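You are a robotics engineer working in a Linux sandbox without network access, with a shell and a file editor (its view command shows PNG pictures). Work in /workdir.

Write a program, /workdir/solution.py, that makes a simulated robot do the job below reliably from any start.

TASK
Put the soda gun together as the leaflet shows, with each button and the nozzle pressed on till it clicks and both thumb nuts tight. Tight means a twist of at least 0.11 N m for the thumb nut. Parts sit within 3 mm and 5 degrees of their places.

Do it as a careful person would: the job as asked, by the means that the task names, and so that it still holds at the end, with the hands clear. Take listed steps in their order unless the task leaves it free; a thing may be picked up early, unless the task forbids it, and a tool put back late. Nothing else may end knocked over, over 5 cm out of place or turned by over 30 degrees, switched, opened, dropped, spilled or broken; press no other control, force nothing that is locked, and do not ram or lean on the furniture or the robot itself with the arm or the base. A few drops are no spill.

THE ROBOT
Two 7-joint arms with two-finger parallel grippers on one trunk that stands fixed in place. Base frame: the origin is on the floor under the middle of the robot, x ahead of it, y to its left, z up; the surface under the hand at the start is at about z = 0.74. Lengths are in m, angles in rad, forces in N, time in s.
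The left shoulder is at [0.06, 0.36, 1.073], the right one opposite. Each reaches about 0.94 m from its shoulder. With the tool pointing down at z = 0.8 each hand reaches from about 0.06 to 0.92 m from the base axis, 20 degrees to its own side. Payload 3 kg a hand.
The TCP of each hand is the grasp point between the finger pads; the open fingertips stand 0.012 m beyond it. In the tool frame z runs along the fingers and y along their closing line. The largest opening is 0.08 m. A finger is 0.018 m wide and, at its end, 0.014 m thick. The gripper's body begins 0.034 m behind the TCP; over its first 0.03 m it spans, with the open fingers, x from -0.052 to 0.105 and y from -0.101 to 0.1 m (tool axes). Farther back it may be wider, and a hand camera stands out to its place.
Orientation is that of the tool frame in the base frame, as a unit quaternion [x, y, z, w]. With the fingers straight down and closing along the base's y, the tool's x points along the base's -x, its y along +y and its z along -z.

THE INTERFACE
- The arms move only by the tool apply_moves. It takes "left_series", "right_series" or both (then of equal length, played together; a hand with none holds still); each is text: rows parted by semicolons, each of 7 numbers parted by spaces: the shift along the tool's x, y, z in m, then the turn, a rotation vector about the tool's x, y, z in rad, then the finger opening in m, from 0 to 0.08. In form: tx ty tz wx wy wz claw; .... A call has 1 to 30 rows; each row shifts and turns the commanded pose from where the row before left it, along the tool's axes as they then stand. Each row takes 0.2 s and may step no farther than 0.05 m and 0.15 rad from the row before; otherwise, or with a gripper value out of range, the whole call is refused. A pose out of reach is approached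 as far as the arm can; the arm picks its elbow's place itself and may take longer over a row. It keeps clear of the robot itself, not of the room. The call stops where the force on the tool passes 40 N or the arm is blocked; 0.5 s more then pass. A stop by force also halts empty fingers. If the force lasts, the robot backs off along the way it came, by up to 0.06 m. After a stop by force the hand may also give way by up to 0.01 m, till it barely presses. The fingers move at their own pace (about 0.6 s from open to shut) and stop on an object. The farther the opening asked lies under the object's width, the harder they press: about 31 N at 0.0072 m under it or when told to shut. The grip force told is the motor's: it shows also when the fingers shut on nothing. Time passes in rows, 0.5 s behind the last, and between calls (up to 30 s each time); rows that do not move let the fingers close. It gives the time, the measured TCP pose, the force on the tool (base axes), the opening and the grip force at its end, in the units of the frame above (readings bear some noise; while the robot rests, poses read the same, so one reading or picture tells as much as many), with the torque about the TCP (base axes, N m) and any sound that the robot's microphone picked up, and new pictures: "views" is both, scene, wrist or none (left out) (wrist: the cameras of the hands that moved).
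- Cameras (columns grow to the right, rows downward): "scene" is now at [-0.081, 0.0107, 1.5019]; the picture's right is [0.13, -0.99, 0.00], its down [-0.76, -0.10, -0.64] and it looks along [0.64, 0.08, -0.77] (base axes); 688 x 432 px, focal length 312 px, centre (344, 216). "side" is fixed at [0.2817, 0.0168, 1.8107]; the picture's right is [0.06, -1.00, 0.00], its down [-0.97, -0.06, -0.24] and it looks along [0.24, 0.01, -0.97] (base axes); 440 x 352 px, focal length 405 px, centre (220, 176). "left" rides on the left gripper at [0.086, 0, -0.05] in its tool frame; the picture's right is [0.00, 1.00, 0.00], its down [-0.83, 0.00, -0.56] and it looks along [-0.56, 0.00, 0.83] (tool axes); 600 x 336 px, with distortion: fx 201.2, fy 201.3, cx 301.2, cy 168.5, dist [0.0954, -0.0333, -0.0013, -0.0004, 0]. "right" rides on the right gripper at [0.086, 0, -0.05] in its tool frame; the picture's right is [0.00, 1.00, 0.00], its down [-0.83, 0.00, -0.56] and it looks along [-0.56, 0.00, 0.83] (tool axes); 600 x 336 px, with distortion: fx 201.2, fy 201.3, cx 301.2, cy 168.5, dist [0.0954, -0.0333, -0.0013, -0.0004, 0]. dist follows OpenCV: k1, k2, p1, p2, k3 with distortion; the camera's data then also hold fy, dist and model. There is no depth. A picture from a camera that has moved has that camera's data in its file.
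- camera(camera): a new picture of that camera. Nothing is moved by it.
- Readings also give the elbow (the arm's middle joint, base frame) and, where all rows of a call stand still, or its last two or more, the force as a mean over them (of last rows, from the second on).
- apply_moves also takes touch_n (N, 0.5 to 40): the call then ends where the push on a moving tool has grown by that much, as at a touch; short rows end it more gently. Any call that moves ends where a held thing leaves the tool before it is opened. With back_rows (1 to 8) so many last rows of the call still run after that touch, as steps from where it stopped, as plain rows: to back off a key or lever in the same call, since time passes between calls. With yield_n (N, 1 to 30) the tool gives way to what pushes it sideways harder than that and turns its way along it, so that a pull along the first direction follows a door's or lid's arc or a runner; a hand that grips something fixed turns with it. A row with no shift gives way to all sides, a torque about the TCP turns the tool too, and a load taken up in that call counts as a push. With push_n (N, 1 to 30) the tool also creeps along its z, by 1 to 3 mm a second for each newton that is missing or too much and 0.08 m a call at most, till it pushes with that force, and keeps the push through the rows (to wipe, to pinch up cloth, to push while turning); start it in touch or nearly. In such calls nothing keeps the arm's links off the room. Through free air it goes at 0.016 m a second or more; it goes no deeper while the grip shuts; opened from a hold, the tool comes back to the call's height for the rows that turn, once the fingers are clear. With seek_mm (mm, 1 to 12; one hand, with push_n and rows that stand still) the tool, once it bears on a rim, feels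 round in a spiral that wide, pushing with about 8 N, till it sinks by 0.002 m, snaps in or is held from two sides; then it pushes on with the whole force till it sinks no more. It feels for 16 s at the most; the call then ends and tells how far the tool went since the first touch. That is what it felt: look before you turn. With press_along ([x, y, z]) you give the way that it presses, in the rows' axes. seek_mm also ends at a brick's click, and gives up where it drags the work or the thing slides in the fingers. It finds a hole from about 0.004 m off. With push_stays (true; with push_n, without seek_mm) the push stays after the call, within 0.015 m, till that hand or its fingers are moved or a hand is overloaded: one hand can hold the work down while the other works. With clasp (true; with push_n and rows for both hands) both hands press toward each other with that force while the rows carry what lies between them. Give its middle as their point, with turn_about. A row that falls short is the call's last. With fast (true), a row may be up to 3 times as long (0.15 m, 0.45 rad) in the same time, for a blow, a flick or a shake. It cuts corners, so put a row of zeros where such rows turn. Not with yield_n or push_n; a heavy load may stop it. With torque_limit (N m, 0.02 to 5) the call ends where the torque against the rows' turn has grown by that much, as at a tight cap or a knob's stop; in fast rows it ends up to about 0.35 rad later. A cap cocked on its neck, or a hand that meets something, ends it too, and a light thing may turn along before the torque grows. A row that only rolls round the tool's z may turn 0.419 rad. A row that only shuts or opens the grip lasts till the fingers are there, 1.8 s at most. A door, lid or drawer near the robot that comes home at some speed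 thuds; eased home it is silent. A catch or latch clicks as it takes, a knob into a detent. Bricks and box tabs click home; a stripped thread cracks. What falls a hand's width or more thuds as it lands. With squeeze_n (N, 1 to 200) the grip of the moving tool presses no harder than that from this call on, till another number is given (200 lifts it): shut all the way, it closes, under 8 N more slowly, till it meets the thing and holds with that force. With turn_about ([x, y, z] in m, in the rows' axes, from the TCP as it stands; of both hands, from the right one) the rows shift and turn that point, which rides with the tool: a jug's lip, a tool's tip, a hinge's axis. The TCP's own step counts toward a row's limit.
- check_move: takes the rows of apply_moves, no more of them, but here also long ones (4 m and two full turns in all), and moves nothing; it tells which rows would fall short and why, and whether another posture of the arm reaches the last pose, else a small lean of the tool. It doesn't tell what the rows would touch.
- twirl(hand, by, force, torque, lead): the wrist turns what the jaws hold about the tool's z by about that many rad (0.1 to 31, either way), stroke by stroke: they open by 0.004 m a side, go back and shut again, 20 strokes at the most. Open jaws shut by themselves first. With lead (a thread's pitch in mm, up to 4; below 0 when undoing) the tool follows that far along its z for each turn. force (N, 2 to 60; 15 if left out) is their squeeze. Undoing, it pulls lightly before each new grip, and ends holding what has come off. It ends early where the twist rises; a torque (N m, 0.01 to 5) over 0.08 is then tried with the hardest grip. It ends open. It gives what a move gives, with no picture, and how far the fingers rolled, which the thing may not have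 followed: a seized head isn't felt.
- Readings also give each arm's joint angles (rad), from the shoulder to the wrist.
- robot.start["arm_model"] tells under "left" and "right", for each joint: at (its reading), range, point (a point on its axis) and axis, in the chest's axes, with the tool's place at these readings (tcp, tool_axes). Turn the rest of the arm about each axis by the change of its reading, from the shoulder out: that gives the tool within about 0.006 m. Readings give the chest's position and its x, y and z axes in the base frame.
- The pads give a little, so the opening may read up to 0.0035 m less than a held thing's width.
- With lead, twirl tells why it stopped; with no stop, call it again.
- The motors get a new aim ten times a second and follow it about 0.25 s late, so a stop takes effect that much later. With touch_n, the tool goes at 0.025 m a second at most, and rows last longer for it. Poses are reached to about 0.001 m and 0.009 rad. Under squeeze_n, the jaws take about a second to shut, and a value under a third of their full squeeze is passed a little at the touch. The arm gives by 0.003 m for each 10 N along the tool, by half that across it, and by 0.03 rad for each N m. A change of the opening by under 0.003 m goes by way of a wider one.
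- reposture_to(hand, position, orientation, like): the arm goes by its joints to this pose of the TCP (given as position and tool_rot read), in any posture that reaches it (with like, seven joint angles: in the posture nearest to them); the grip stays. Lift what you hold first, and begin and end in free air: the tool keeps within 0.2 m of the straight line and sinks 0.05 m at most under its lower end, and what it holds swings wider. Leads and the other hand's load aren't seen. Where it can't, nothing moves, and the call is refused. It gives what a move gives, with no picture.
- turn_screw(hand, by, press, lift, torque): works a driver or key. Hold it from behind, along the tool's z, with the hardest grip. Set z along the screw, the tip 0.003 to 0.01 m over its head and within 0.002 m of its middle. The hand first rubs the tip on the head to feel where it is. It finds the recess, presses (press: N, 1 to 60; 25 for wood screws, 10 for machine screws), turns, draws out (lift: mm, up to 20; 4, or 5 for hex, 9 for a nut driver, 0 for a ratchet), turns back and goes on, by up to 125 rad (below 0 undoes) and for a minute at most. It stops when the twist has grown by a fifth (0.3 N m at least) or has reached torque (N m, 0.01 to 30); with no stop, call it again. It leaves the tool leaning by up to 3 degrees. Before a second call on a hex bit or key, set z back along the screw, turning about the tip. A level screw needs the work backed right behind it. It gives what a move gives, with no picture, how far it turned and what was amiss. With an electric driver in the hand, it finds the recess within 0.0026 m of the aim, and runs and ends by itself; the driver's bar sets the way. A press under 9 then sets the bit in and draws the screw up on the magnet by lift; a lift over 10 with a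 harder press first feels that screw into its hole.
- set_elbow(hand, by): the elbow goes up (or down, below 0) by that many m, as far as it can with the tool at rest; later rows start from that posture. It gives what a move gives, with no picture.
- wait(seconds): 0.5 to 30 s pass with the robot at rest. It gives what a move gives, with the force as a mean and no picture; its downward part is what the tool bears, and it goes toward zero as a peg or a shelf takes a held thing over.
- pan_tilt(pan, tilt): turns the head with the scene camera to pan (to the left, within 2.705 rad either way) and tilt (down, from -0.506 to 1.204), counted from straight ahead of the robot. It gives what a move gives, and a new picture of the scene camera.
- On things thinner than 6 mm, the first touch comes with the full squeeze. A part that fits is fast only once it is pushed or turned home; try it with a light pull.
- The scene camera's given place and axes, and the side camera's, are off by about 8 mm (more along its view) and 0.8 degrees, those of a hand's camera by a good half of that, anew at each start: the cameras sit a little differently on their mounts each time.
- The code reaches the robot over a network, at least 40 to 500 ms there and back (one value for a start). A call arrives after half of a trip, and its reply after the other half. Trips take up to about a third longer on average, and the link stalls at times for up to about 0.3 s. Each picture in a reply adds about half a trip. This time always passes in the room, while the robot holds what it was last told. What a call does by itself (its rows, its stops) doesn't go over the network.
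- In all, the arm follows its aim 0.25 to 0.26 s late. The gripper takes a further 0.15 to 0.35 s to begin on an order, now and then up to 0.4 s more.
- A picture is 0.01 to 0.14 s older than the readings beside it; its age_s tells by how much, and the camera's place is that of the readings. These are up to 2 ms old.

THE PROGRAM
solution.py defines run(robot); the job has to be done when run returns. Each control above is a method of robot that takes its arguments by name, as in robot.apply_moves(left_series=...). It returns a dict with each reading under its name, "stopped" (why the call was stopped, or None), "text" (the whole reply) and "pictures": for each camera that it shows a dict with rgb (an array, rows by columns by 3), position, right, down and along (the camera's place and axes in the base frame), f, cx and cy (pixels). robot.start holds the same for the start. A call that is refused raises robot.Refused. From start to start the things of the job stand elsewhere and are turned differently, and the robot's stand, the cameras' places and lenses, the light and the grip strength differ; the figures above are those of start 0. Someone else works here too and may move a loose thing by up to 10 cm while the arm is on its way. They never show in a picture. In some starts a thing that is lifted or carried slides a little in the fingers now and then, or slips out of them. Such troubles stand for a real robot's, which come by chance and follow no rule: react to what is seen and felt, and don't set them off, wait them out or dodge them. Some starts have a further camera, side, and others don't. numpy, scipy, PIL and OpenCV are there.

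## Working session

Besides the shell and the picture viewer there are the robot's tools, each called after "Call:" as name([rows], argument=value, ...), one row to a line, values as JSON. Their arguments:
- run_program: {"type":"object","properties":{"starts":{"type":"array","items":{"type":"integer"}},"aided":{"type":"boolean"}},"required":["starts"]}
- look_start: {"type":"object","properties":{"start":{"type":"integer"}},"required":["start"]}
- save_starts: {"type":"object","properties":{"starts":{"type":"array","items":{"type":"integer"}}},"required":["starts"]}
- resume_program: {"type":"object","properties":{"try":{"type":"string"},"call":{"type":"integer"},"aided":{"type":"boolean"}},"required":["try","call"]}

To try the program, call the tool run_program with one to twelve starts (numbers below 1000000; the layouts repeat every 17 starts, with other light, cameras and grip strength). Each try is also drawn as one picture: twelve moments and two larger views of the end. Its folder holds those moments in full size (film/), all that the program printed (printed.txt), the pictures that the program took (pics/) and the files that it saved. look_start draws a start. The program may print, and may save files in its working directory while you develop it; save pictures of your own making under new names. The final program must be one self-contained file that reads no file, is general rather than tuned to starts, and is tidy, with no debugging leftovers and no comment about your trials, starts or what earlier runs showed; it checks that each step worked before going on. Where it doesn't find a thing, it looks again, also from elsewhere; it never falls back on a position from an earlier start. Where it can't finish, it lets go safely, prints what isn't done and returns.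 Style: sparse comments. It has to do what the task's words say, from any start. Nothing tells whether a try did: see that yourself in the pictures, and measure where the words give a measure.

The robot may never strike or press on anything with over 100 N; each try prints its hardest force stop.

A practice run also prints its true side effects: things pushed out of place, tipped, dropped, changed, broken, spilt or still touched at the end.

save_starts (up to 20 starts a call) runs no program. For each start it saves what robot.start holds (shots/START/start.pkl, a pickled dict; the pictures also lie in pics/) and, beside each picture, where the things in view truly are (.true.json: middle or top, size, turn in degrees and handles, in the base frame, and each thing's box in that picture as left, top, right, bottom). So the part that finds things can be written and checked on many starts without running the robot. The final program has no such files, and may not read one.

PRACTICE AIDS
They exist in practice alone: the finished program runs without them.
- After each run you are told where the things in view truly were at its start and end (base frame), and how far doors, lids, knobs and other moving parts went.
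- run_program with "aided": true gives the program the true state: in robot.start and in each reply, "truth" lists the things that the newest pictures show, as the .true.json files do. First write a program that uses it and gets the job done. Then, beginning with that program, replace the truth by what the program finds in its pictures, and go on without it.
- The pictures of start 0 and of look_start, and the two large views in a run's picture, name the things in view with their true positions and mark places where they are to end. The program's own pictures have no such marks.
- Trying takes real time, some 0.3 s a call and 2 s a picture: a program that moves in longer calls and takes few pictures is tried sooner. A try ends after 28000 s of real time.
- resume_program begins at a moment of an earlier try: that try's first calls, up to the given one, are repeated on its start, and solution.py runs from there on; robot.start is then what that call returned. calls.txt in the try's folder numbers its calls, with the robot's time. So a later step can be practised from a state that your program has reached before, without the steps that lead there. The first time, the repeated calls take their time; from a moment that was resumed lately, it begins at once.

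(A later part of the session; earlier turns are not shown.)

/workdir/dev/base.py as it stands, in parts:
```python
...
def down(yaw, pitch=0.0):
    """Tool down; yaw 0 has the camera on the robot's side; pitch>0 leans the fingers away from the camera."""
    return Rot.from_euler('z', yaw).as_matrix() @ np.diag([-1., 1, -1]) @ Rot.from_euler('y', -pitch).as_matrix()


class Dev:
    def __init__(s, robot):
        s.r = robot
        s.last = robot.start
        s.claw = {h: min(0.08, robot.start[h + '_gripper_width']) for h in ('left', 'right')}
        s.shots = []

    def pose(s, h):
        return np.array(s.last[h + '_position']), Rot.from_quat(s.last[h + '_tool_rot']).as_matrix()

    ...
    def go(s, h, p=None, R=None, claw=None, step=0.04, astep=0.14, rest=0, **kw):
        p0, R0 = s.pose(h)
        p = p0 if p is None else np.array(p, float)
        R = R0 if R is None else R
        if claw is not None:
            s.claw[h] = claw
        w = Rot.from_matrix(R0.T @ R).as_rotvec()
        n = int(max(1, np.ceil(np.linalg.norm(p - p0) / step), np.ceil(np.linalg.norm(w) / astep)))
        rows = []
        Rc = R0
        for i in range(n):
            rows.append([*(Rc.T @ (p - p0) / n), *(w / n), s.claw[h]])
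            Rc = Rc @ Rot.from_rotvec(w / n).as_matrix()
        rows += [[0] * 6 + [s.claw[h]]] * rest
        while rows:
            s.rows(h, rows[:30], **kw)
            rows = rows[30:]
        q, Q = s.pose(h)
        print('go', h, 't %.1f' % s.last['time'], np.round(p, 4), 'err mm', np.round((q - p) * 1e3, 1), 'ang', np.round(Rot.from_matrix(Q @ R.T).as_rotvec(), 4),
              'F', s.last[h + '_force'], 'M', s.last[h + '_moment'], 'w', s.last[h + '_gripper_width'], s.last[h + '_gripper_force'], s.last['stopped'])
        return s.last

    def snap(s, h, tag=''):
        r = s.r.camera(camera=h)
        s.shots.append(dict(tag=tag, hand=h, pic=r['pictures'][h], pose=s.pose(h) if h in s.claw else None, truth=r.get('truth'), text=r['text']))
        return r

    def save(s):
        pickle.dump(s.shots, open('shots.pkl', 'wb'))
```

```bash
cd /workdir; ls -R runs/002_start0 | head -60; head -c 3500 runs/002_start0/printed.txt | tail -c 1500; cat runs/002_start0/calls.txt | cut -c1-200 | head -8
cat > dev/mont.py <<'EOF'
import sys, pickle, numpy as np, cv2
def mont(ims, out, cols=2, scale=1.0, rot=True, labels=None):
    T=[]
    for i,im in enumerate(ims):
        im=np.ascontiguousarray(im[::-1,::-1] if rot else im)
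        im=cv2.resize(im,None,fx=scale,fy=scale,interpolation=cv2.INTER_CUBIC)
        if labels: cv2.putText(im,str(labels[i]),(3,14),0,0.5,(255,255,0),1)
        T.append(im)
    h=max(t.shape[0] for t in T); w=max(t.shape[1] for t in T)
    W=np.zeros((h*((len(T)+cols-1)//cols),w*cols,3),np.uint8)
    for i,t in enumerate(T):
        W[(i//cols)*h:(i//cols)*h+t.shape[0],(i%cols)*w:(i%cols)*w+t.shape[1]]=t
    cv2.imwrite(out,W[...,::-1])
EOF
python3 -c "
import sys; sys.path.insert(0,'dev')
from mont import *
S=pickle.load(open('runs/002_start0/shots.pkl','rb'))
mont([s['pic']['rgb'] for s in S[1:5]],'v/a.png',2,1.4)
mont([s['pic']['rgb'] for s in S[5:]],'v/b.png',2,1.2)
"
```

```text
runs/002_start0:
calls.txt
film
film.png
pics
printed.txt
shots.pkl
solution.py

runs/002_start0/film:
00_0s.png
01_5s.png
02_5s.png
03_10s.png
04_10s.png
05_16s.png
06_16s.png
07_21s.png
08_21s.png
09_27s.png
10_27s.png
11_27s.png

runs/002_start0/pics:
000_left.json
000_left.png
000_right.json
000_right.png
000_scene.json
000_scene.png
000_side.json
000_side.png
003_right.json
003_right.png
006_right.json
006_right.png
008_right.json
008_right.png
010_right.json
010_right.png
012_right.json
012_right.png
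015_right.json
015_right.png
017_right.json
017_right.png
023_right.json
023_right.png
025_right.json
025_right.png
029_right.json
029_right.png
031_right.json
031_right.png
033_right.json
033_right.png
'dust cap', 'centre': [0.718, 0.505, 0.75], 'size': [0.013, 0.013, 0.021], 'yaw': 90.0, 'tilt': 0, 'foot_top_z': [0.74, 0.761]}, {'name': 'dust cap', 'centre': [0.658, 0.565, 0.75], 'size': [0.013, 0.013, 0.021], 'yaw': 90.0, 'tilt': 0, 'foot_top_z': [0.74, 0.761]}]
go left t 1.6 [0.45 0.45 1.05] err mm [0.1 0.  2.4] ang [-0.002 -0.002  0.   ] F [-0.4, -0.4, 0.4] M [0.02, -0.01, 0.02] w 0.0802 0.0 None
time: 1.6
left_position: [0.4501, 0.45, 1.0524]
left_tool_rot: [0.0, 1.0, -0.001, 0.001]
left_force: [-0.4, -0.4, 0.4]
left_moment: [0.02, -0.01, 0.02]
left_gripper_width: 0.0802
left_gripper_force: 0.0
left_joint angles: [-0.091, -0.433, -0.131, 2.564, -0.061, 1.007, -0.178]
left_elbow: [0.0006, 0.3646, 1.3933]
right_position: [0.582, -0.2302, 1.0905]
right_tool_rot: [-0.001, 1.0, 0.0, 0.0]
right_force: [-0.6, 0.8, -0.2]
right_moment: [0.03, 0.01, 0.01]
right_gripper_width: 0.0803
right_gripper_force: 0.0
right_joint angles: [0.161, -0.044, 0.082, 2.07, 0.003, 1.115, 0.239]
right_elbow: [0.1238, -0.3379, 1.3905]
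left joints allow a turn about the tool's z of: [4.189, -3.142]
chest position: [-0.0, 0.0001, 1.073]
chest axes: [[1.0, 0.0001, -0.0001], [-0.0001, 1.0, 0.0001], [0.0001, -0.0001, 1.0]]
head pan, tilt: [0.129, 0.874]
go right t 3.9 [ 0.7  -0.03  1.02] err mm [ 0.1 -1.6  1.2] ang [ 0.0006 -0.0011 -0.0019] F [0.9, 0.0, -0.4] M [0.03, -0.02, -0.05] w 0.0803 0.0 None
dict_keys(['stopped', 'text', 'taken', 'truth', 'pictures']) taken
go right t 5.3 [0.76 0.03 0.97] err mm 1 1.6 s apply_moves
2 3.9 s apply_moves
3 4.0 s camera
4 5.3 s apply_moves
5 5.5 s camera
6 7.0 s apply_moves
7 7.1 s camera
8 8.6 s apply_moves
```

View /workdir/v/a.png

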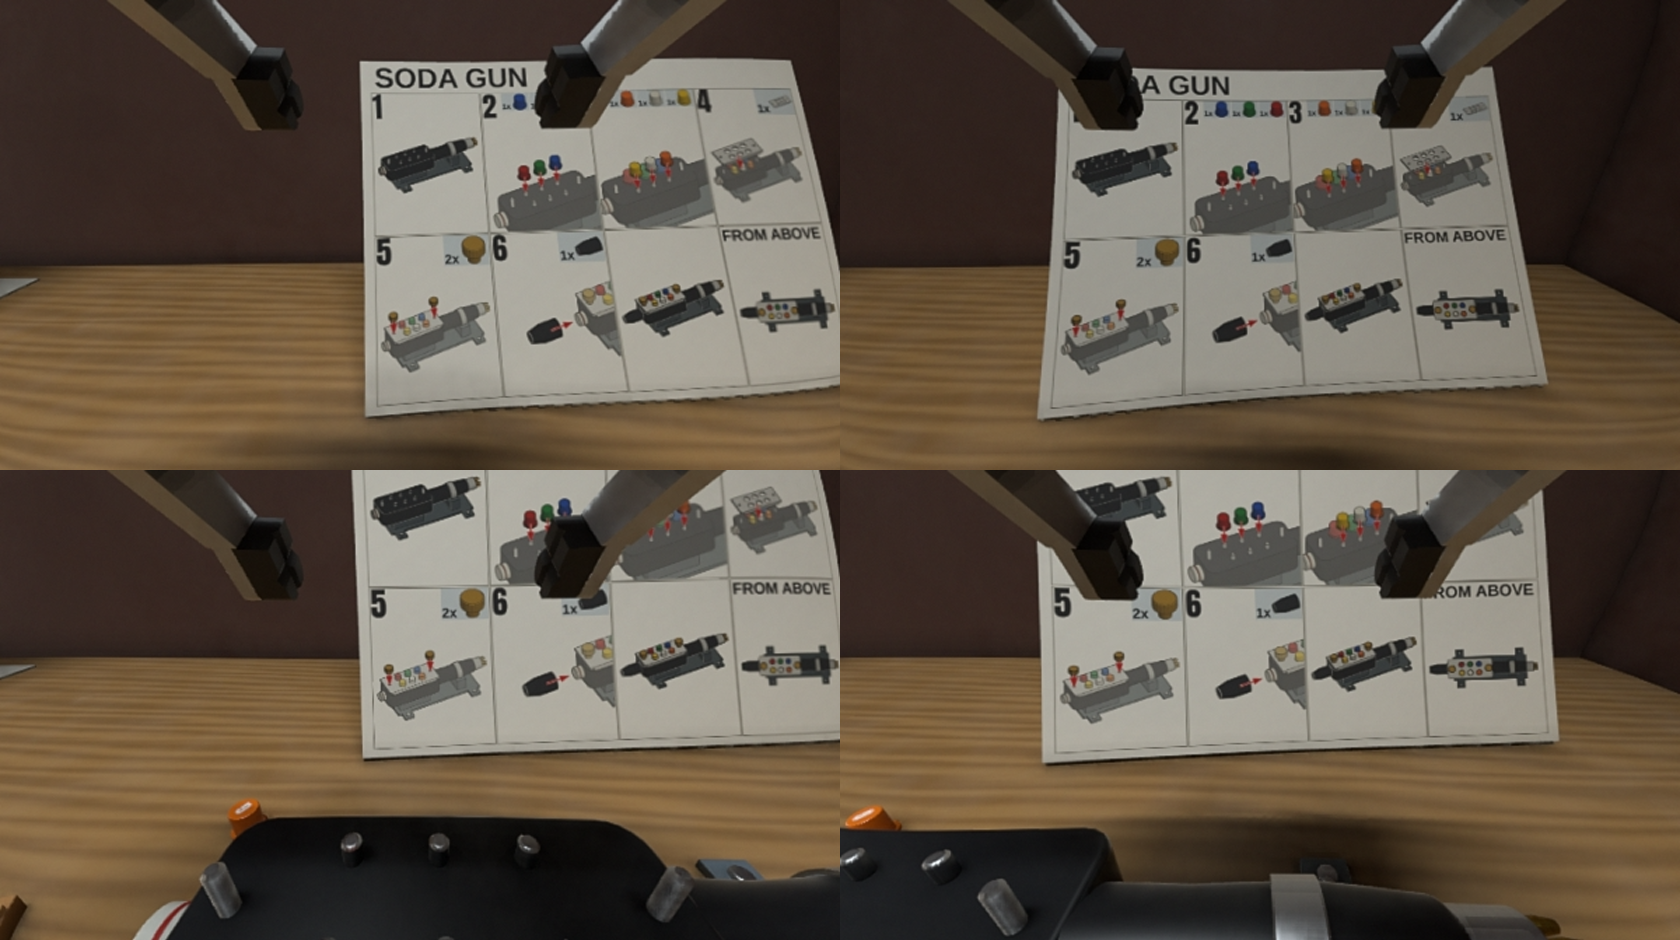

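View /workdir/v/b.png

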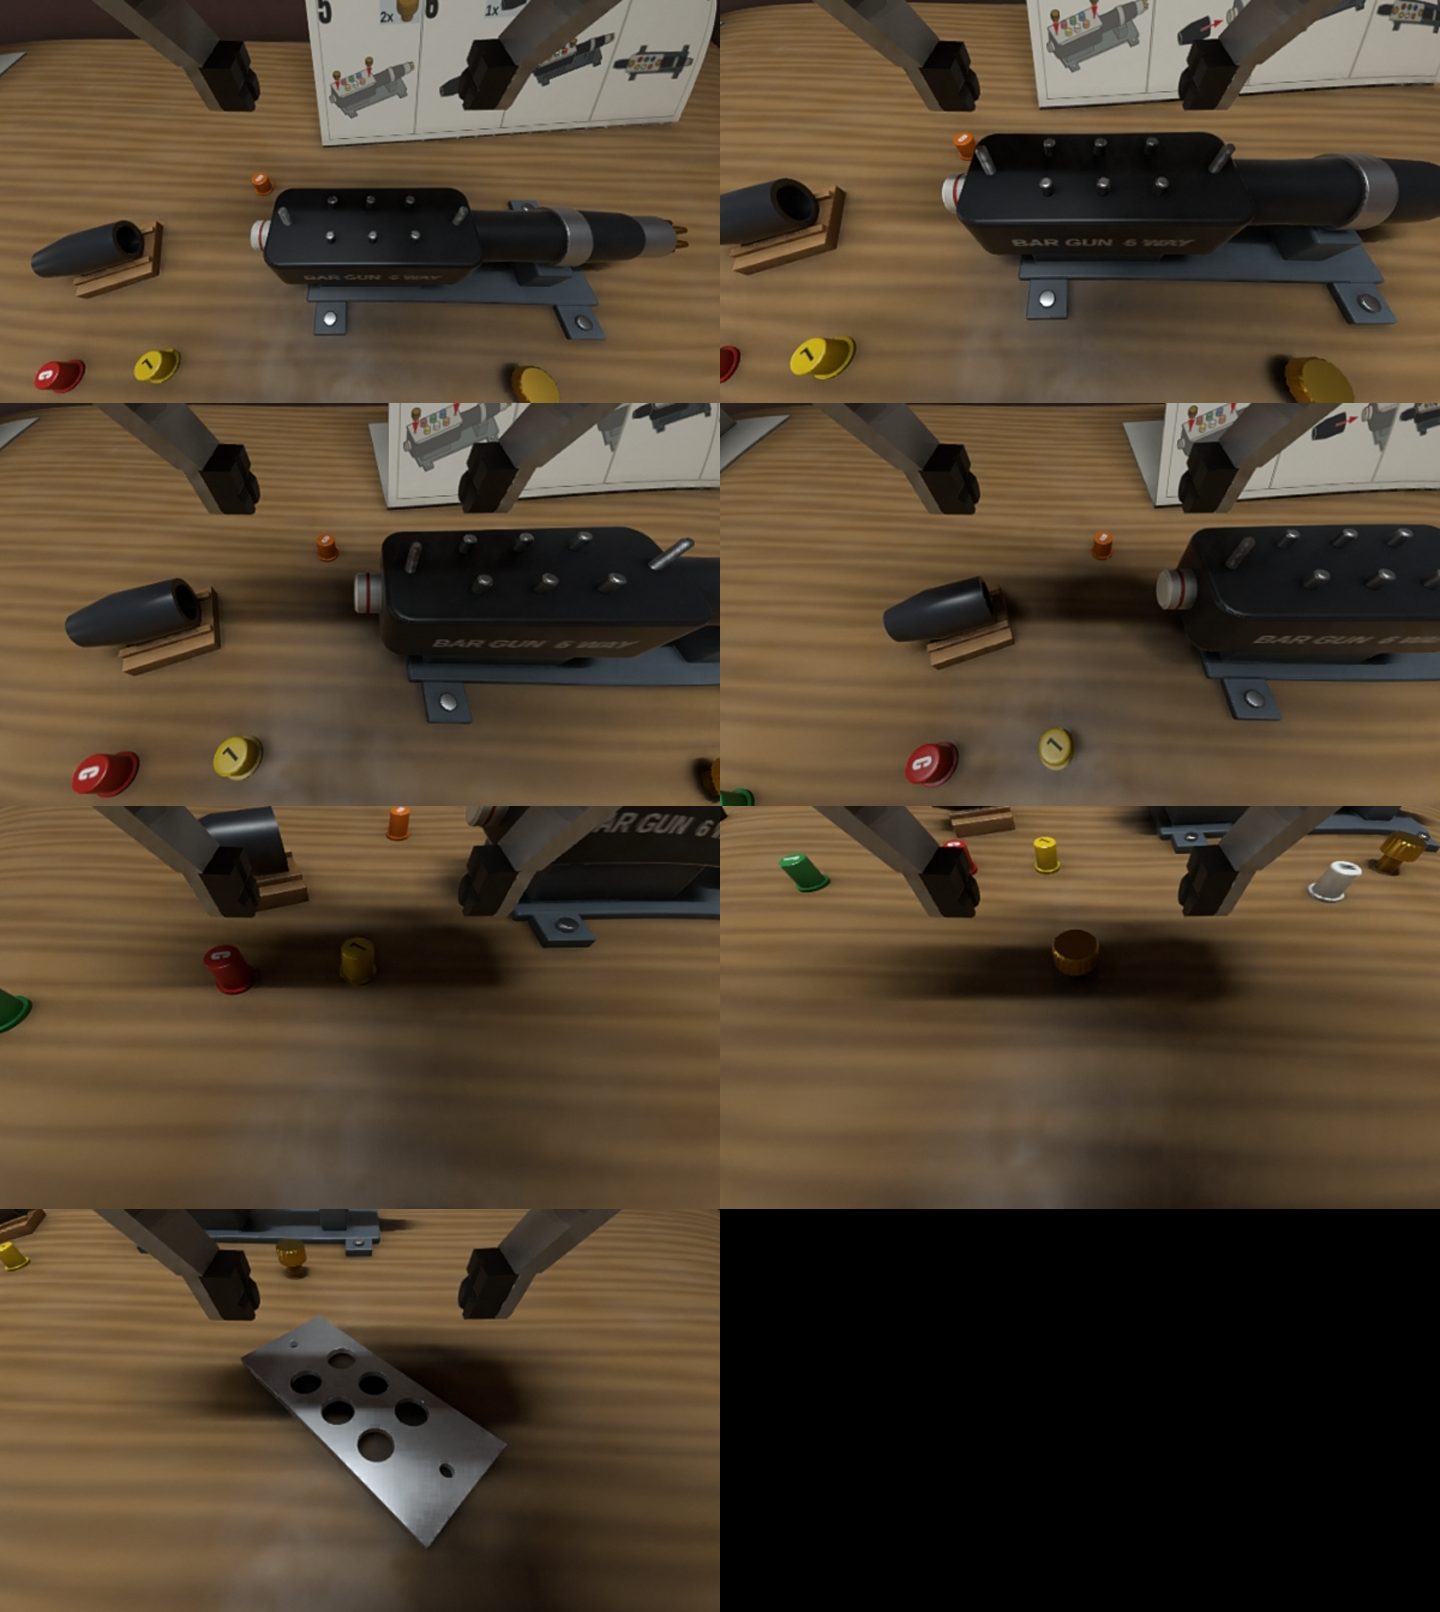

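```bash
cd /workdir; python3 -c "
import sys; sys.path.insert(0,'dev')
from mont import *
ims=[]
for i in range(17):
    s=pickle.load(open(f'shots/{i}/start.pkl','rb'))
    im=s['pictures']['side']['rgb']
    ims.append(im[0:130,150:400])
mont(ims,'v/a.png',4,1.5,False,list(range(17)))
from PIL import Image
im=Image.open('runs/002_start0/film.png'); print(im.size)
"
```

```text
(1280, 1000)
```

View /workdir/v/a.png

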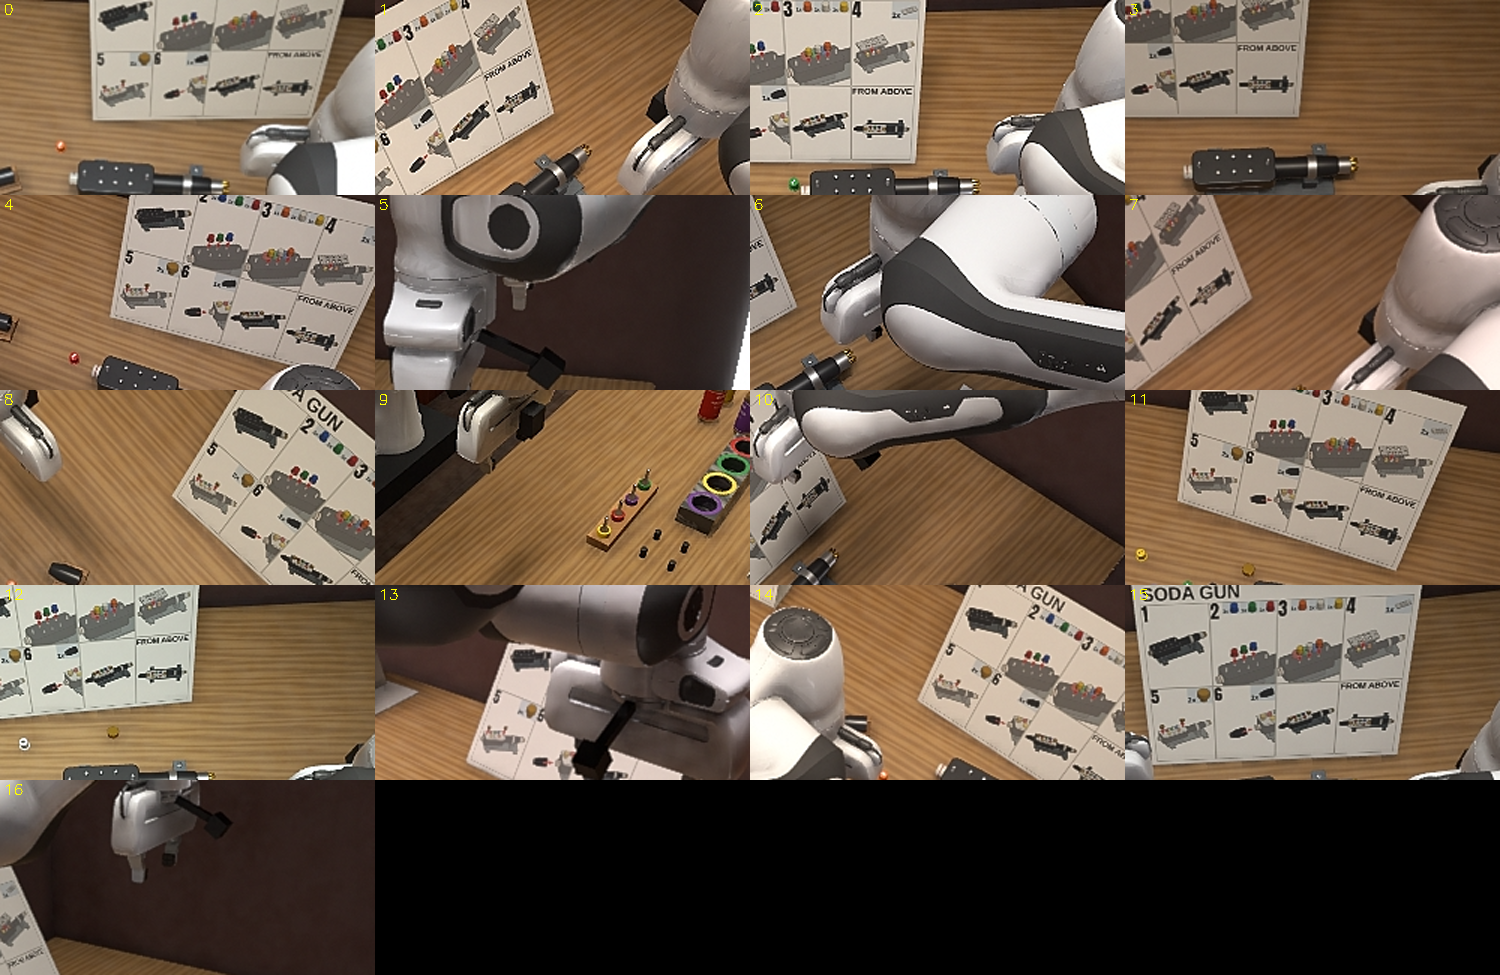

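View /workdir/runs/002_start0/film.png

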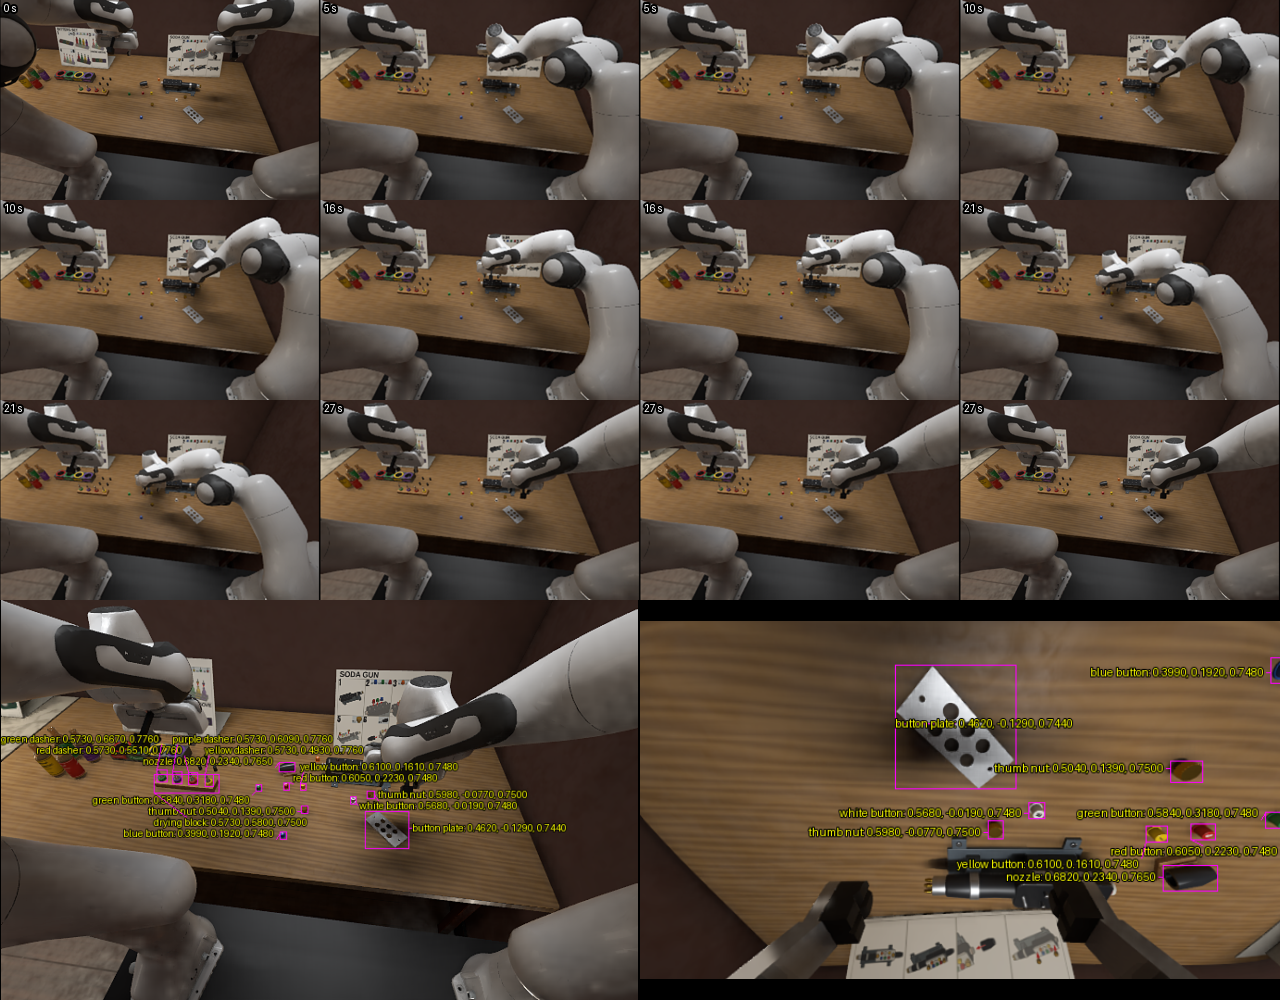

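```bash
cd /workdir; python3 - <<'EOF'
s=open('dev/base.py').read()
s=s.replace("        s.shots = []\n","        s.shots = []\n        s.cmd = {h: s.pose(h) for h in s.claw}\n")
s=s.replace("        p0, R0 = s.pose(h)\n","        p0, R0 = s.cmd[h]\n")
s=s.replace("        q, Q = s.pose(h)\n","        q, Q = s.pose(h)\n        s.cmd[h] = (q, Q) if s.last['stopped'] else (p, R)\n")
open('dev/base.py','w').write(s)
EOF
cat > dev/e2.py <<'EOF'

def run(robot):
    d = Dev(robot)
    d.go('left', [0.40, 0.55, 1.05], down(0))
    h = 'right'
    d.go(h, [0.74, -0.14, 0.95], down(0, 0.6))
    d.go(h, [0.80, -0.17, 0.86], down(0, 0.6))
    d.snap(h, 'leaf')
    d.go(h, [0.70, -0.14, 0.95], down(0, 0.3))
    c = np.array([0.685, 0.03])
    for yaw, pitch, z, dx, dy in [(0, 0, .88, 0, 0), (0, -.4, .87, 0, 0), (0, .3, .87, 0.02, 0), (0.8, 0, .87, 0, 0), (1.57, 0, .87, 0, 0), (1.57, 0, .87, 0, .05), (1.57, -.3, .87, 0, .04), (2.2, 0, .89, 0, 0),
                                  (0, 0, .93, 0, 0), (-.8, 0, .87, 0, 0), (-1.57, 0, .87, 0, 0), (-1.57, 0, .86, 0, 0.05), (-1.57, -.3, .87, 0, 0), (-2.2, 0, .89, 0, 0), (0, 0, .86, 0, -0.1), (0, 0, .84, 0, 0)]:
        d.go(h, [c[0] + dx, c[1] + dy, z], down(yaw, pitch))
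        d.snap(h, 'gun')
    d.go(h, [0.6, 0.03, 0.86], down(0, 0.4))
    d.go(h, [0.62, 0.03, 0.79], down(0, 0.5))
    d.snap(h, 'gunside')
    d.go(h, [0.6, 0.03, 0.86], down(0, 0.4))
    c = np.array([0.462, -0.129])
    for yaw, pitch, z in [(0, 0, .86), (0.77, -.4, .82), (0.77, 0.3, .78), (2.3, 0, .82), (0, 0, .8), (-0.8, 0, .8), (-0.8, .4, .77), (-2.3, 0, .82)]:
        d.go(h, [c[0], c[1], z], down(yaw, pitch))
        d.snap(h, 'plate')
    d.go(h, [0.504, 0.139, 0.85], down(0))
    d.go(h, [0.504, 0.139, 0.76], down(0, 0.4))
    d.snap(h, 'nut')
    d.go(h, [0.504, 0.139, 0.85], down(0))
    d.go(h, [0.399, 0.192, 0.85], down(0))
    d.go(h, [0.399, 0.192, 0.76], down(0, 0.4))
    d.snap(h, 'btn')
    d.go(h, [0.399, 0.192, 0.76], down(0))
    d.snap(h, 'btn')
    d.go(h, [0.5, 0.0, 0.9], down(0))
    d.go(h, claw=0, rest=4)
    d.snap(h, 'shut')
    d.go(h, claw=0.02, rest=4)
    d.snap(h, 'shut')
    for k in range(3):
        for st in [.0005, .0005, .0005, .001, .002, -.0005, -.0005, -.001, -.002, -0.0005]:
            p = d.cmd[h][0].copy()
            p[k] += st
            d.go(h, p)
    d.save()
EOF
cat dev/base.py dev/e2.py > solution.py
```

```text
(no output)
```

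Call:
run_program(starts=[0])

```text
start 0: the program ran to its end; ended at 111 s after 101 calls; force stops 1, the hardest at 48 N; side effects: none; picture: runs/003_start0/film.png
truly, at the start (base frame, m): button plate middle [0.462, -0.129, 0.744], turned 44.0 degrees; red button middle [0.605, 0.223, 0.748], turned -165.0 degrees; green button middle [0.584, 0.318, 0.748], turned -169.0 degrees; blue button middle [0.399, 0.192, 0.748], turned -44.0 degrees; yellow button middle [0.61, 0.161, 0.748], turned 143.0 degrees; white button middle [0.568, -0.019, 0.748], turned -17.0 degrees; orange button middle [0.761, 0.128, 0.748], turned 58.0 degrees; thumb nut middle [0.504, 0.139, 0.75], turned 176.0 degrees; thumb nut middle [0.598, -0.077, 0.75], turned 75.0 degrees; nozzle middle [0.682, 0.234, 0.765], turned -167.0 degrees; nozzle rest middle [0.686, 0.226, 0.747], turned -69.0 degrees; yellow dasher middle [0.573, 0.493, 0.776], turned 90.0 degrees; dust cap middle [0.658, 0.505, 0.75], turned 90.0 degrees; red dasher middle [0.573, 0.551, 0.776], turned 90.0 degrees; dust cap middle [0.718, 0.505, 0.75], turned 90.0 degrees; dust cap middle [0.658, 0.565, 0.75], turned 90.0 degrees
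truly, at the end (base frame, m): button plate middle [0.453, -0.136, 0.744], turned 53.0 degrees; red button middle [0.605, 0.223, 0.748], turned -165.0 degrees; green button middle [0.584, 0.318, 0.748], turned -169.0 degrees; blue button middle [0.399, 0.192, 0.748], turned -44.0 degrees; yellow button middle [0.61, 0.161, 0.748], turned 143.0 degrees; white button middle [0.568, -0.019, 0.748], turned -17.0 degrees; orange button middle [0.761, 0.128, 0.748], turned 58.0 degrees; thumb nut middle [0.504, 0.139, 0.75], turned 176.0 degrees; thumb nut middle [0.598, -0.077, 0.75], turned 75.0 degrees; nozzle middle [0.682, 0.234, 0.765], turned -167.0 degrees; red dasher middle [0.573, 0.551, 0.776], turned 90.0 degrees; nozzle rest middle [0.686, 0.226, 0.747], turned -69.0 degrees; yellow dasher middle [0.573, 0.493, 0.776], turned 90.0 degrees; purple dasher middle [0.573, 0.609, 0.776], turned 90.0 degrees; drying block middle [0.573, 0.58, 0.75], turned -90.0 degrees; green dasher middle [0.573, 0.667, 0.776], turned 90.0 degrees
5    0.0025 0.9   ] err mm [-1.3 -1.1  1.5] ang [ 0.008 -0.004  0.   ] F [0.5, -0.6, 0.1] M [-0.03, -0.01, -0.03] w 0.0198 0.0 None
go right t 97.9 [0.5    0.0045 0.9   ] err mm [-1.7 -0.7  1.1] ang [ 0.008 -0.004  0.   ] F [-0.8, 0.6, 0.8] M [0.03, 0.02, -0.03] w 0.0198 0.0 None
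go right t 98.8 [0.5   0.004 0.9  ] err mm [-1.4 -0.1  2.2] ang [ 0.008 -0.004  0.   ] F [-0.3, 0.2, 0.4] M [-0.01, -0.02, 0.0] w 0.0198 0.1 None
go right t 99.6 [0.5    0.0035 0.9   ] err mm [-1.3 -1.2  2. ] ang [ 0.008 -0.004  0.   ] F [0.0, -0.7, 1.2] M [0.01, -0.01, 0.04] w 0.0198 0.0 None
go right t 100.5 [0.5    0.0025 0.9   ] err mm [-1.2 -1.8  2.1] ang [ 0.008 -0.004  0.   ] F [0.1, -0.8, 0.1] M [0.03, -0.01, 0.01] w 0.0198 0.1 None
go right t 101.3 [5.e-01 5.e-04 9.e-01] err mm [-0.8 -1.6  1.9] ang [ 0.008 -0.004  0.   ] F [1.2, -0.5, -0.5] M [0.01, -0.01, 0.0] w 0.0198 0.1 None
go right t 102.1 [0.5 0.  0.9] err mm [-0.8 -2.3  0.9] ang [ 0.008 -0.004  0.   ] F [0.0, -0.8, -0.3] M [-0.03, 0.03, 0.02] w 0.0198 0.0 None
go right t 103.0 [0.5    0.     0.9005] err mm [-1.  -1.2  1.7] ang [ 0.008 -0.004  0.   ] F [-1.0, -0.9, -0.6] M [0.01, -0.01, 0.01] w 0.0198 0.0 None
go right t 103.8 [0.5   0.    0.901] err mm [-1.  -1.3  1.2] ang [ 0.008 -0.004  0.   ] F [0.3, -0.1, 1.0] M [-0.04, 0.01, 0.0] w 0.0198 0.1 None
go right t 104.7 [0.5    0.     0.9015] err mm [-0.9 -1.3  1.6] ang [ 0.008 -0.004  0.   ] F [-0.5, 0.2, -0.4] M [0.0, 0.01, 0.02] w 0.0198 0.0 None
go right t 105.5 [0.5    0.     0.9025] err mm [-0.9 -1.3  1.8] ang [ 0.008 -0.004  0.   ] F [-0.6, -0.4, -0.4] M [0.0, 0.0, -0.01] w 0.0198 0.1 None
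go right t 106.3 [0.5    0.     0.9045] err mm [ 0.1 -1.2  1.6] ang [ 0.008 -0.004  0.   ] F [-0.1, 0.0, 0.8] M [0.0, 0.03, -0.01] w 0.0198 0.1 None
go right t 107.2 [0.5   0.    0.904] err mm [ 0.1 -1.1  2.1] ang [ 0.008 -0.004  0.   ] F [-0.5, -0.1, 1.3] M [0.01, 0.02, 0.04] w 0.0198 0.0 None
go right t 108.0 [0.5    0.     0.9035] err mm [ 0.1 -1.   1.4] ang [ 0.008 -0.004  0.   ] F [0.8, 0.0, 0.0] M [0.03, 0.0, 0.04] w 0.0198 0.1 None
go right t 108.9 [0.5    0.     0.9025] err mm [-1.1 -1.2  1.3] ang [ 0.008 -0.004  0.   ] F [-0.3, -0.3, -1.0] M [0.02, -0.02, 0.0] w 0.0198 0.0 None
go right t 109.7 [0.5    0.     0.9005] err mm [-1.2 -0.3  1.6] ang [ 0.008 -0.004  0.   ] F [-0.8, 0.4, -0.5] M [0.03, -0.03, 0.0] w 0.0198 0.1 None
go right t 110.6 [0.5 0.  0.9] err mm [ 0.1 -1.2  0.9] ang [ 0.008 -0.004  0.   ] F [0.3, 0.6, -0.1] M [0.01, -0.01, 0.02] w 0.0198 0.1 None
```

```bash
cd /workdir; cut -c1-175 runs/003_start0/printed.txt | sed -e 's/go right //' -e 's/ M \[.*\] w/ w/' | sed -n 1,52p
python3 -c "
import sys; sys.path.insert(0,'dev')
from mont import *
S=pickle.load(open('runs/003_start0/shots.pkl','rb'))
print([(i,s['tag']) for i,s in enumerate(S)])
mont([s['pic']['rgb'] for s in S[0:18]],'v/a.png',3,0.9,labels=list(range(18)))
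mont([s['pic']['rgb'] for s in S[18:]],'v/b.png',3,0.9,labels=list(range(18,40)))
"
```

```text
go left t 2.2 [0.4  0.55 1.05] err mm [ 0.4 -2.5  0.1] ang [-0.002 -0.002 -0.002] F [-0.4, -0.4, 0.4] w 0.0802 0.0 None
t 4.8 [ 0.74 -0.14  0.95] err mm [ 1.7 -1.2  0.3] ang [ 0.0031  0.0033 -0.0032] F [0.9, 0.0, -0.1] w 0.0803 0.0 None
t 6.8 [ 0.8  -0.17  0.86] err mm [ 4.  -0.6 -1.3] ang [ 0.0012 -0.0011 -0.0038] F [0.4, -0.3, 0.2] w 0.0803 0.1 None
t 8.5 [ 0.7  -0.14  0.95] err mm [ 1.1 -0.6  0.9] ang [-0.002  -0.001  -0.0003] F [0.0, 0.5, -1.2] w 0.0803 0.1 None
t 10.1 [0.685 0.03  0.88 ] err mm [ 0.1 -3.6 -1.4] ang [-0.002  0.    -0.008] F [0.3, 0.4, 0.5] w 0.0803 0.0 None
t 11.8 [0.685 0.03  0.87 ] err mm [-0.3 -1.7  0.4] ang [-0.0008 -0.0178 -0.0039] F [-0.2, -0.2, -1.0] w 0.0803 0.0 None
t 13.8 [0.705 0.03  0.87 ] err mm [ 0.4 -1.6  0.3] ang [-0.0031 -0.0152 -0.0065] F [-0.1, -0.3, -0.2] w 0.0803 0.1 None
t 16.1 [0.685 0.03  0.87 ] err mm [-0.2 -0.3  0.4] ang [-0.0019 -0.016   0.0011] F [0.8, 0.2, -0.1] w 0.0803 0.1 None
t 18.2 [0.685 0.03  0.87 ] err mm [-0.1 -0.8  0.6] ang [ 0.0014 -0.0212 -0.002 ] F [0.9, 1.0, 0.5] w 0.0803 0.0 None
t 19.6 [0.685 0.08  0.87 ] err mm [ 1.  -1.6  1.1] ang [-0.     -0.0198 -0.002 ] F [0.6, 0.9, 0.3] w 0.0803 0.0 None
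t 21.4 [0.685 0.07  0.87 ] err mm [ 1.2 -1.6  1.9] ang [ 0.0006 -0.0188 -0.0007] F [0.0, -0.1, -0.6] w 0.0803 0.1 None
t 23.4 [0.685 0.03  0.89 ] err mm [-0.8  0.5  1.5] ang [-0.0028 -0.0188 -0.0036] F [-0.5, -0.3, 0.4] w 0.0803 0.0 None
t 28.2 [0.685 0.03  0.93 ] err mm [-0.6 -1.2  0.5] ang [-0.004 -0.016 -0.004] F [0.3, 0.2, -0.2] w 0.0803 0.0 None
t 30.2 [0.685 0.03  0.87 ] err mm [-0.8  0.2  1.1] ang [-0.0007 -0.0171 -0.0056] F [-0.7, -0.2, 0.2] w 0.0803 0.0 None
t 32.4 [0.685 0.03  0.87 ] err mm [-0.5 -0.6  1.1] ang [ 0.     -0.0141 -0.0036] F [-0.4, 0.2, -0.5] w 0.0803 0.0 None
t 33.6 [0.685 0.08  0.86 ] err mm [ 0.2 -2.6 -0.7] ang [-0.0014 -0.0156 -0.0036] F [-0.7, -0.2, 0.2] w 0.0803 0.0 None
t 35.1 [0.685 0.03  0.87 ] err mm [-0.2 -2.1  0.8] ang [-0.0006 -0.0212 -0.0026] F [-1.4, 1.2, 0.1] w 0.0803 0.1 None
t 37.2 [0.685 0.03  0.89 ] err mm [-0.5 -0.6 -3.5] ang [ 0.0603 -0.039   0.1272] F [0.0, 0.0, 0.1] w 0.0803 0.1 None
t 41.2 [ 0.685 -0.07   0.86 ] err mm [15.5  2.3 -9.4] ang [ 0.0621 -0.032   0.1341] F [0.7, -0.5, -0.8] w 0.0803 0.1 None
t 42.8 [0.685 0.03  0.84 ] err mm [ 0.6 -0.6 -6. ] ang [ 0.0581 -0.032   0.1302] F [-0.1, 0.0, -0.5] w 0.0803 0.2 None
t 44.4 [0.6  0.03 0.86] err mm [  1.6 -10.5  -7.2] ang [ 0.0613 -0.0345  0.1309] F [0.2, 0.9, 0.4] w 0.0803 0.0 None
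t 45.5 [0.62 0.03 0.79] err mm [ 4.3 -2.2 -5.8] ang [ 0.0586 -0.0337  0.1348] F [-0.1, -0.3, -0.4] w 0.0803 0.0 None
t 46.7 [0.6  0.03 0.86] err mm [ 2.8 -8.5 -7.9] ang [ 0.0633 -0.0344  0.1313] F [0.7, 0.4, -0.5] w 0.0803 0.0 None
t 48.5 [ 0.462 -0.129  0.86 ] err mm [ 22.1 -23.8 -23. ] ang [ 0.0641 -0.036   0.1321] F [-0.1, -0.4, -0.7] w 0.0803 0.1 None
t 50.8 [ 0.462 -0.129  0.82 ] err mm [ 25.8 -24.4 -22.5] ang [ 0.0567 -0.0376  0.1353] F [-0.2, 0.2, 0.0] w 0.0803 0.0 None
t 52.6 [ 0.462 -0.129  0.78 ] err mm [ 28.  -23.2 -17.7] ang [ 0.0667 -0.0312  0.1341] F [-2.0, -1.6, 13.6] w 0.0803 0.0 None
t 55.9 [ 0.462 -0.129  0.82 ] err mm [ 27.2 -25.1 -22.1] ang [ 0.0617 -0.0386  0.1322] F [-0.3, 0.6, -1.1] w 0.0803 0.0 None
t 60.1 [ 0.462 -0.129  0.8  ] err mm [ 26.6 -23.9 -23. ] ang [ 0.0561 -0.04    0.1302] F [-0.4, 0.3, 0.7] w 0.0803 0.1 None
t 62.2 [ 0.462 -0.129  0.8  ] err mm [ 26.4 -23.7 -23.3] ang [ 0.0617 -0.0391  0.1311] F [0.1, 0.1, -0.2] w 0.0803 0.1 None
t 63.8 [ 0.462 -0.129  0.77 ] err mm [ 27.8 -20.6  -5.1] ang [0.0635 0.0249 0.1234] F [0.5, 0.5, 0.5] w 0.0803 0.1 stopped in row 3 (right hand)
t 67.1 [ 0.462 -0.129  0.82 ] err mm [-1.3 -0.1  0.7] ang [ 0.0073  0.0033 -0.0029] F [-0.3, -0.3, 0.6] w 0.0803 0.0 None
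t 71.3 [0.504 0.139 0.85 ] err mm [-1.8  1.8  4.2] ang [ 0.006 -0.002  0.004] F [-1.1, 1.4, 0.5] w 0.0803 0.1 None
t 72.5 [0.504 0.139 0.76 ] err mm [-0.5 -2.9  2.3] ang [ 0.0149 -0.0026 -0.0031] F [-0.2, 0.0, 0.5] w 0.0803 0.0 None
t 74.0 [0.504 0.139 0.85 ] err mm [-1.9 -3.   1.8] ang [ 0.008 -0.006  0.   ] F [0.4, -0.4, 0.3] w 0.0803 0.0 None
t 75.2 [0.399 0.192 0.85 ] err mm [-2.2 -3.2  2.5] ang [ 0.01  -0.006 -0.004] F [-0.5, -0.2, 0.0] w 0.0803 0.1 None
t 76.5 [0.399 0.192 0.76 ] err mm [-1.5 -1.9  5.2] ang [ 0.0106  0.0032 -0.0019] F [-0.4, -1.0, 0.2] w 0.0803 0.1 None
t 77.9 [0.399 0.192 0.76 ] err mm [-0.3 -0.4  3.5] ang [ 0.012 -0.002  0.   ] F [0.0, 0.4, 0.0] w 0.0803 0.1 None
t 80.2 [0.5 0.  0.9] err mm [-0.6 -1.   2.8] ang [ 0.01  -0.004  0.002] F [0.2, 0.0, -0.4] w 0.0803 0.1 None
t 82.8 [0.5 0.  0.9] err mm [-0.1 -0.9  2.5] ang [ 0.008 -0.004  0.   ] F [0.3, 0.1, -1.0] w 0.0002 23.8 None
t 85.1 [0.5 0.  0.9] err mm [-0.1 -0.9  2.5] ang [ 0.008 -0.004  0.   ] F [0.0, 0.7, 1.0] w 0.0198 0.1 None
t 86.1 [0.5005 0.     0.9   ] err mm [ 0.2 -0.7  2.3] ang [ 0.008 -0.004  0.   ] F [0.3, 0.4, 0.5] w 0.0198 0.0 None
t 87.0 [0.501 0.    0.9  ] err mm [-0.3 -0.9  1. ] ang [ 0.008 -0.004  0.   ] F [0.0, -0.6, -0.5] w 0.0198 0.0 None
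t 87.8 [0.5015 0.     0.9   ] err mm [-0.8 -0.9  1. ] ang [ 0.008 -0.004  0.   ] F [0.4, 0.3, -0.2] w 0.0198 0.1 None
t 88.7 [0.5025 0.     0.9   ] err mm [-0.8 -0.7  1. ] ang [ 0.008 -0.004  0.   ] F [-0.8, -0.6, -1.1] w 0.0198 0.0 None
t 89.5 [0.5045 0.     0.9   ] err mm [ 0.2 -0.6  1.2] ang [ 0.008 -0.004  0.   ] F [0.0, 1.2, -0.1] w 0.0198 0.0 None
t 90.3 [0.504 0.    0.9  ] err mm [-0.9 -0.9  1.3] ang [ 0.008 -0.004  0.002] F [0.5, 0.1, -0.1] w 0.0198 0.1 None
t 91.2 [0.5035 0.     0.9   ] err mm [-0.4 -1.   1.3] ang [ 0.008 -0.004  0.   ] F [-0.4, 0.4, 0.3] w 0.0198 0.0 None
t 92.0 [0.5025 0.     0.9   ] err mm [-0.3 -1.4  1.3] ang [ 0.008 -0.004  0.   ] F [-0.5, -0.4, -0.3] w 0.0198 0.0 None
t 92.9 [0.5005 0.     0.9   ] err mm [-0.1 -0.   1.4] ang [ 0.008 -0.004  0.   ] F [-0.1, 0.5, -0.1] w 0.0198 0.1 None
t 93.7 [0.5 0.  0.9] err mm [-0.5 -1.3  1.3] ang [ 0.008 -0.004  0.   ] F [-0.9, 0.4, -0.2] w 0.0198 0.0 None
t 94.6 [5.e-01 5.e-04 9.e-01] err mm [-0.4 -0.4  1.2] ang [ 0.008 -0.004  0.   ] F [0.9, 0.0, 0.0] w 0.0198 0.0 None
t 95.4 [0.5   0.001 0.9  ] err mm [-0.4 -0.9  1.2] ang [ 0.008 -0.004  0.   ] F [-0.5, 0.3, -0.5] w 0.0198 0.0 None
[(0, 'leaf'), (1, 'gun'), (2, 'gun'), (3, 'gun'), (4, 'gun'), (5, 'gun'), (6, 'gun'), (7, 'gun'), (8, 'gun'), (9, 'gun'), (10, 'gun'), (11, 'gun'), (12, 'gun'), (13, 'gun'), (14, 'gun'), (15, 'gun'), (16, 'gun'), (17, 'gunside'), (18, 'plate'), (19, 'plate'), (20, 'plate'), (21, 'plate'), (22, 'plate'), (23, 'plate'), (24, 'plate'), (25, 'plate'), (26, 'nut'), (27, 'btn'), (28, 'btn'), (29, 'shut'), (30, 'shut')]
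```

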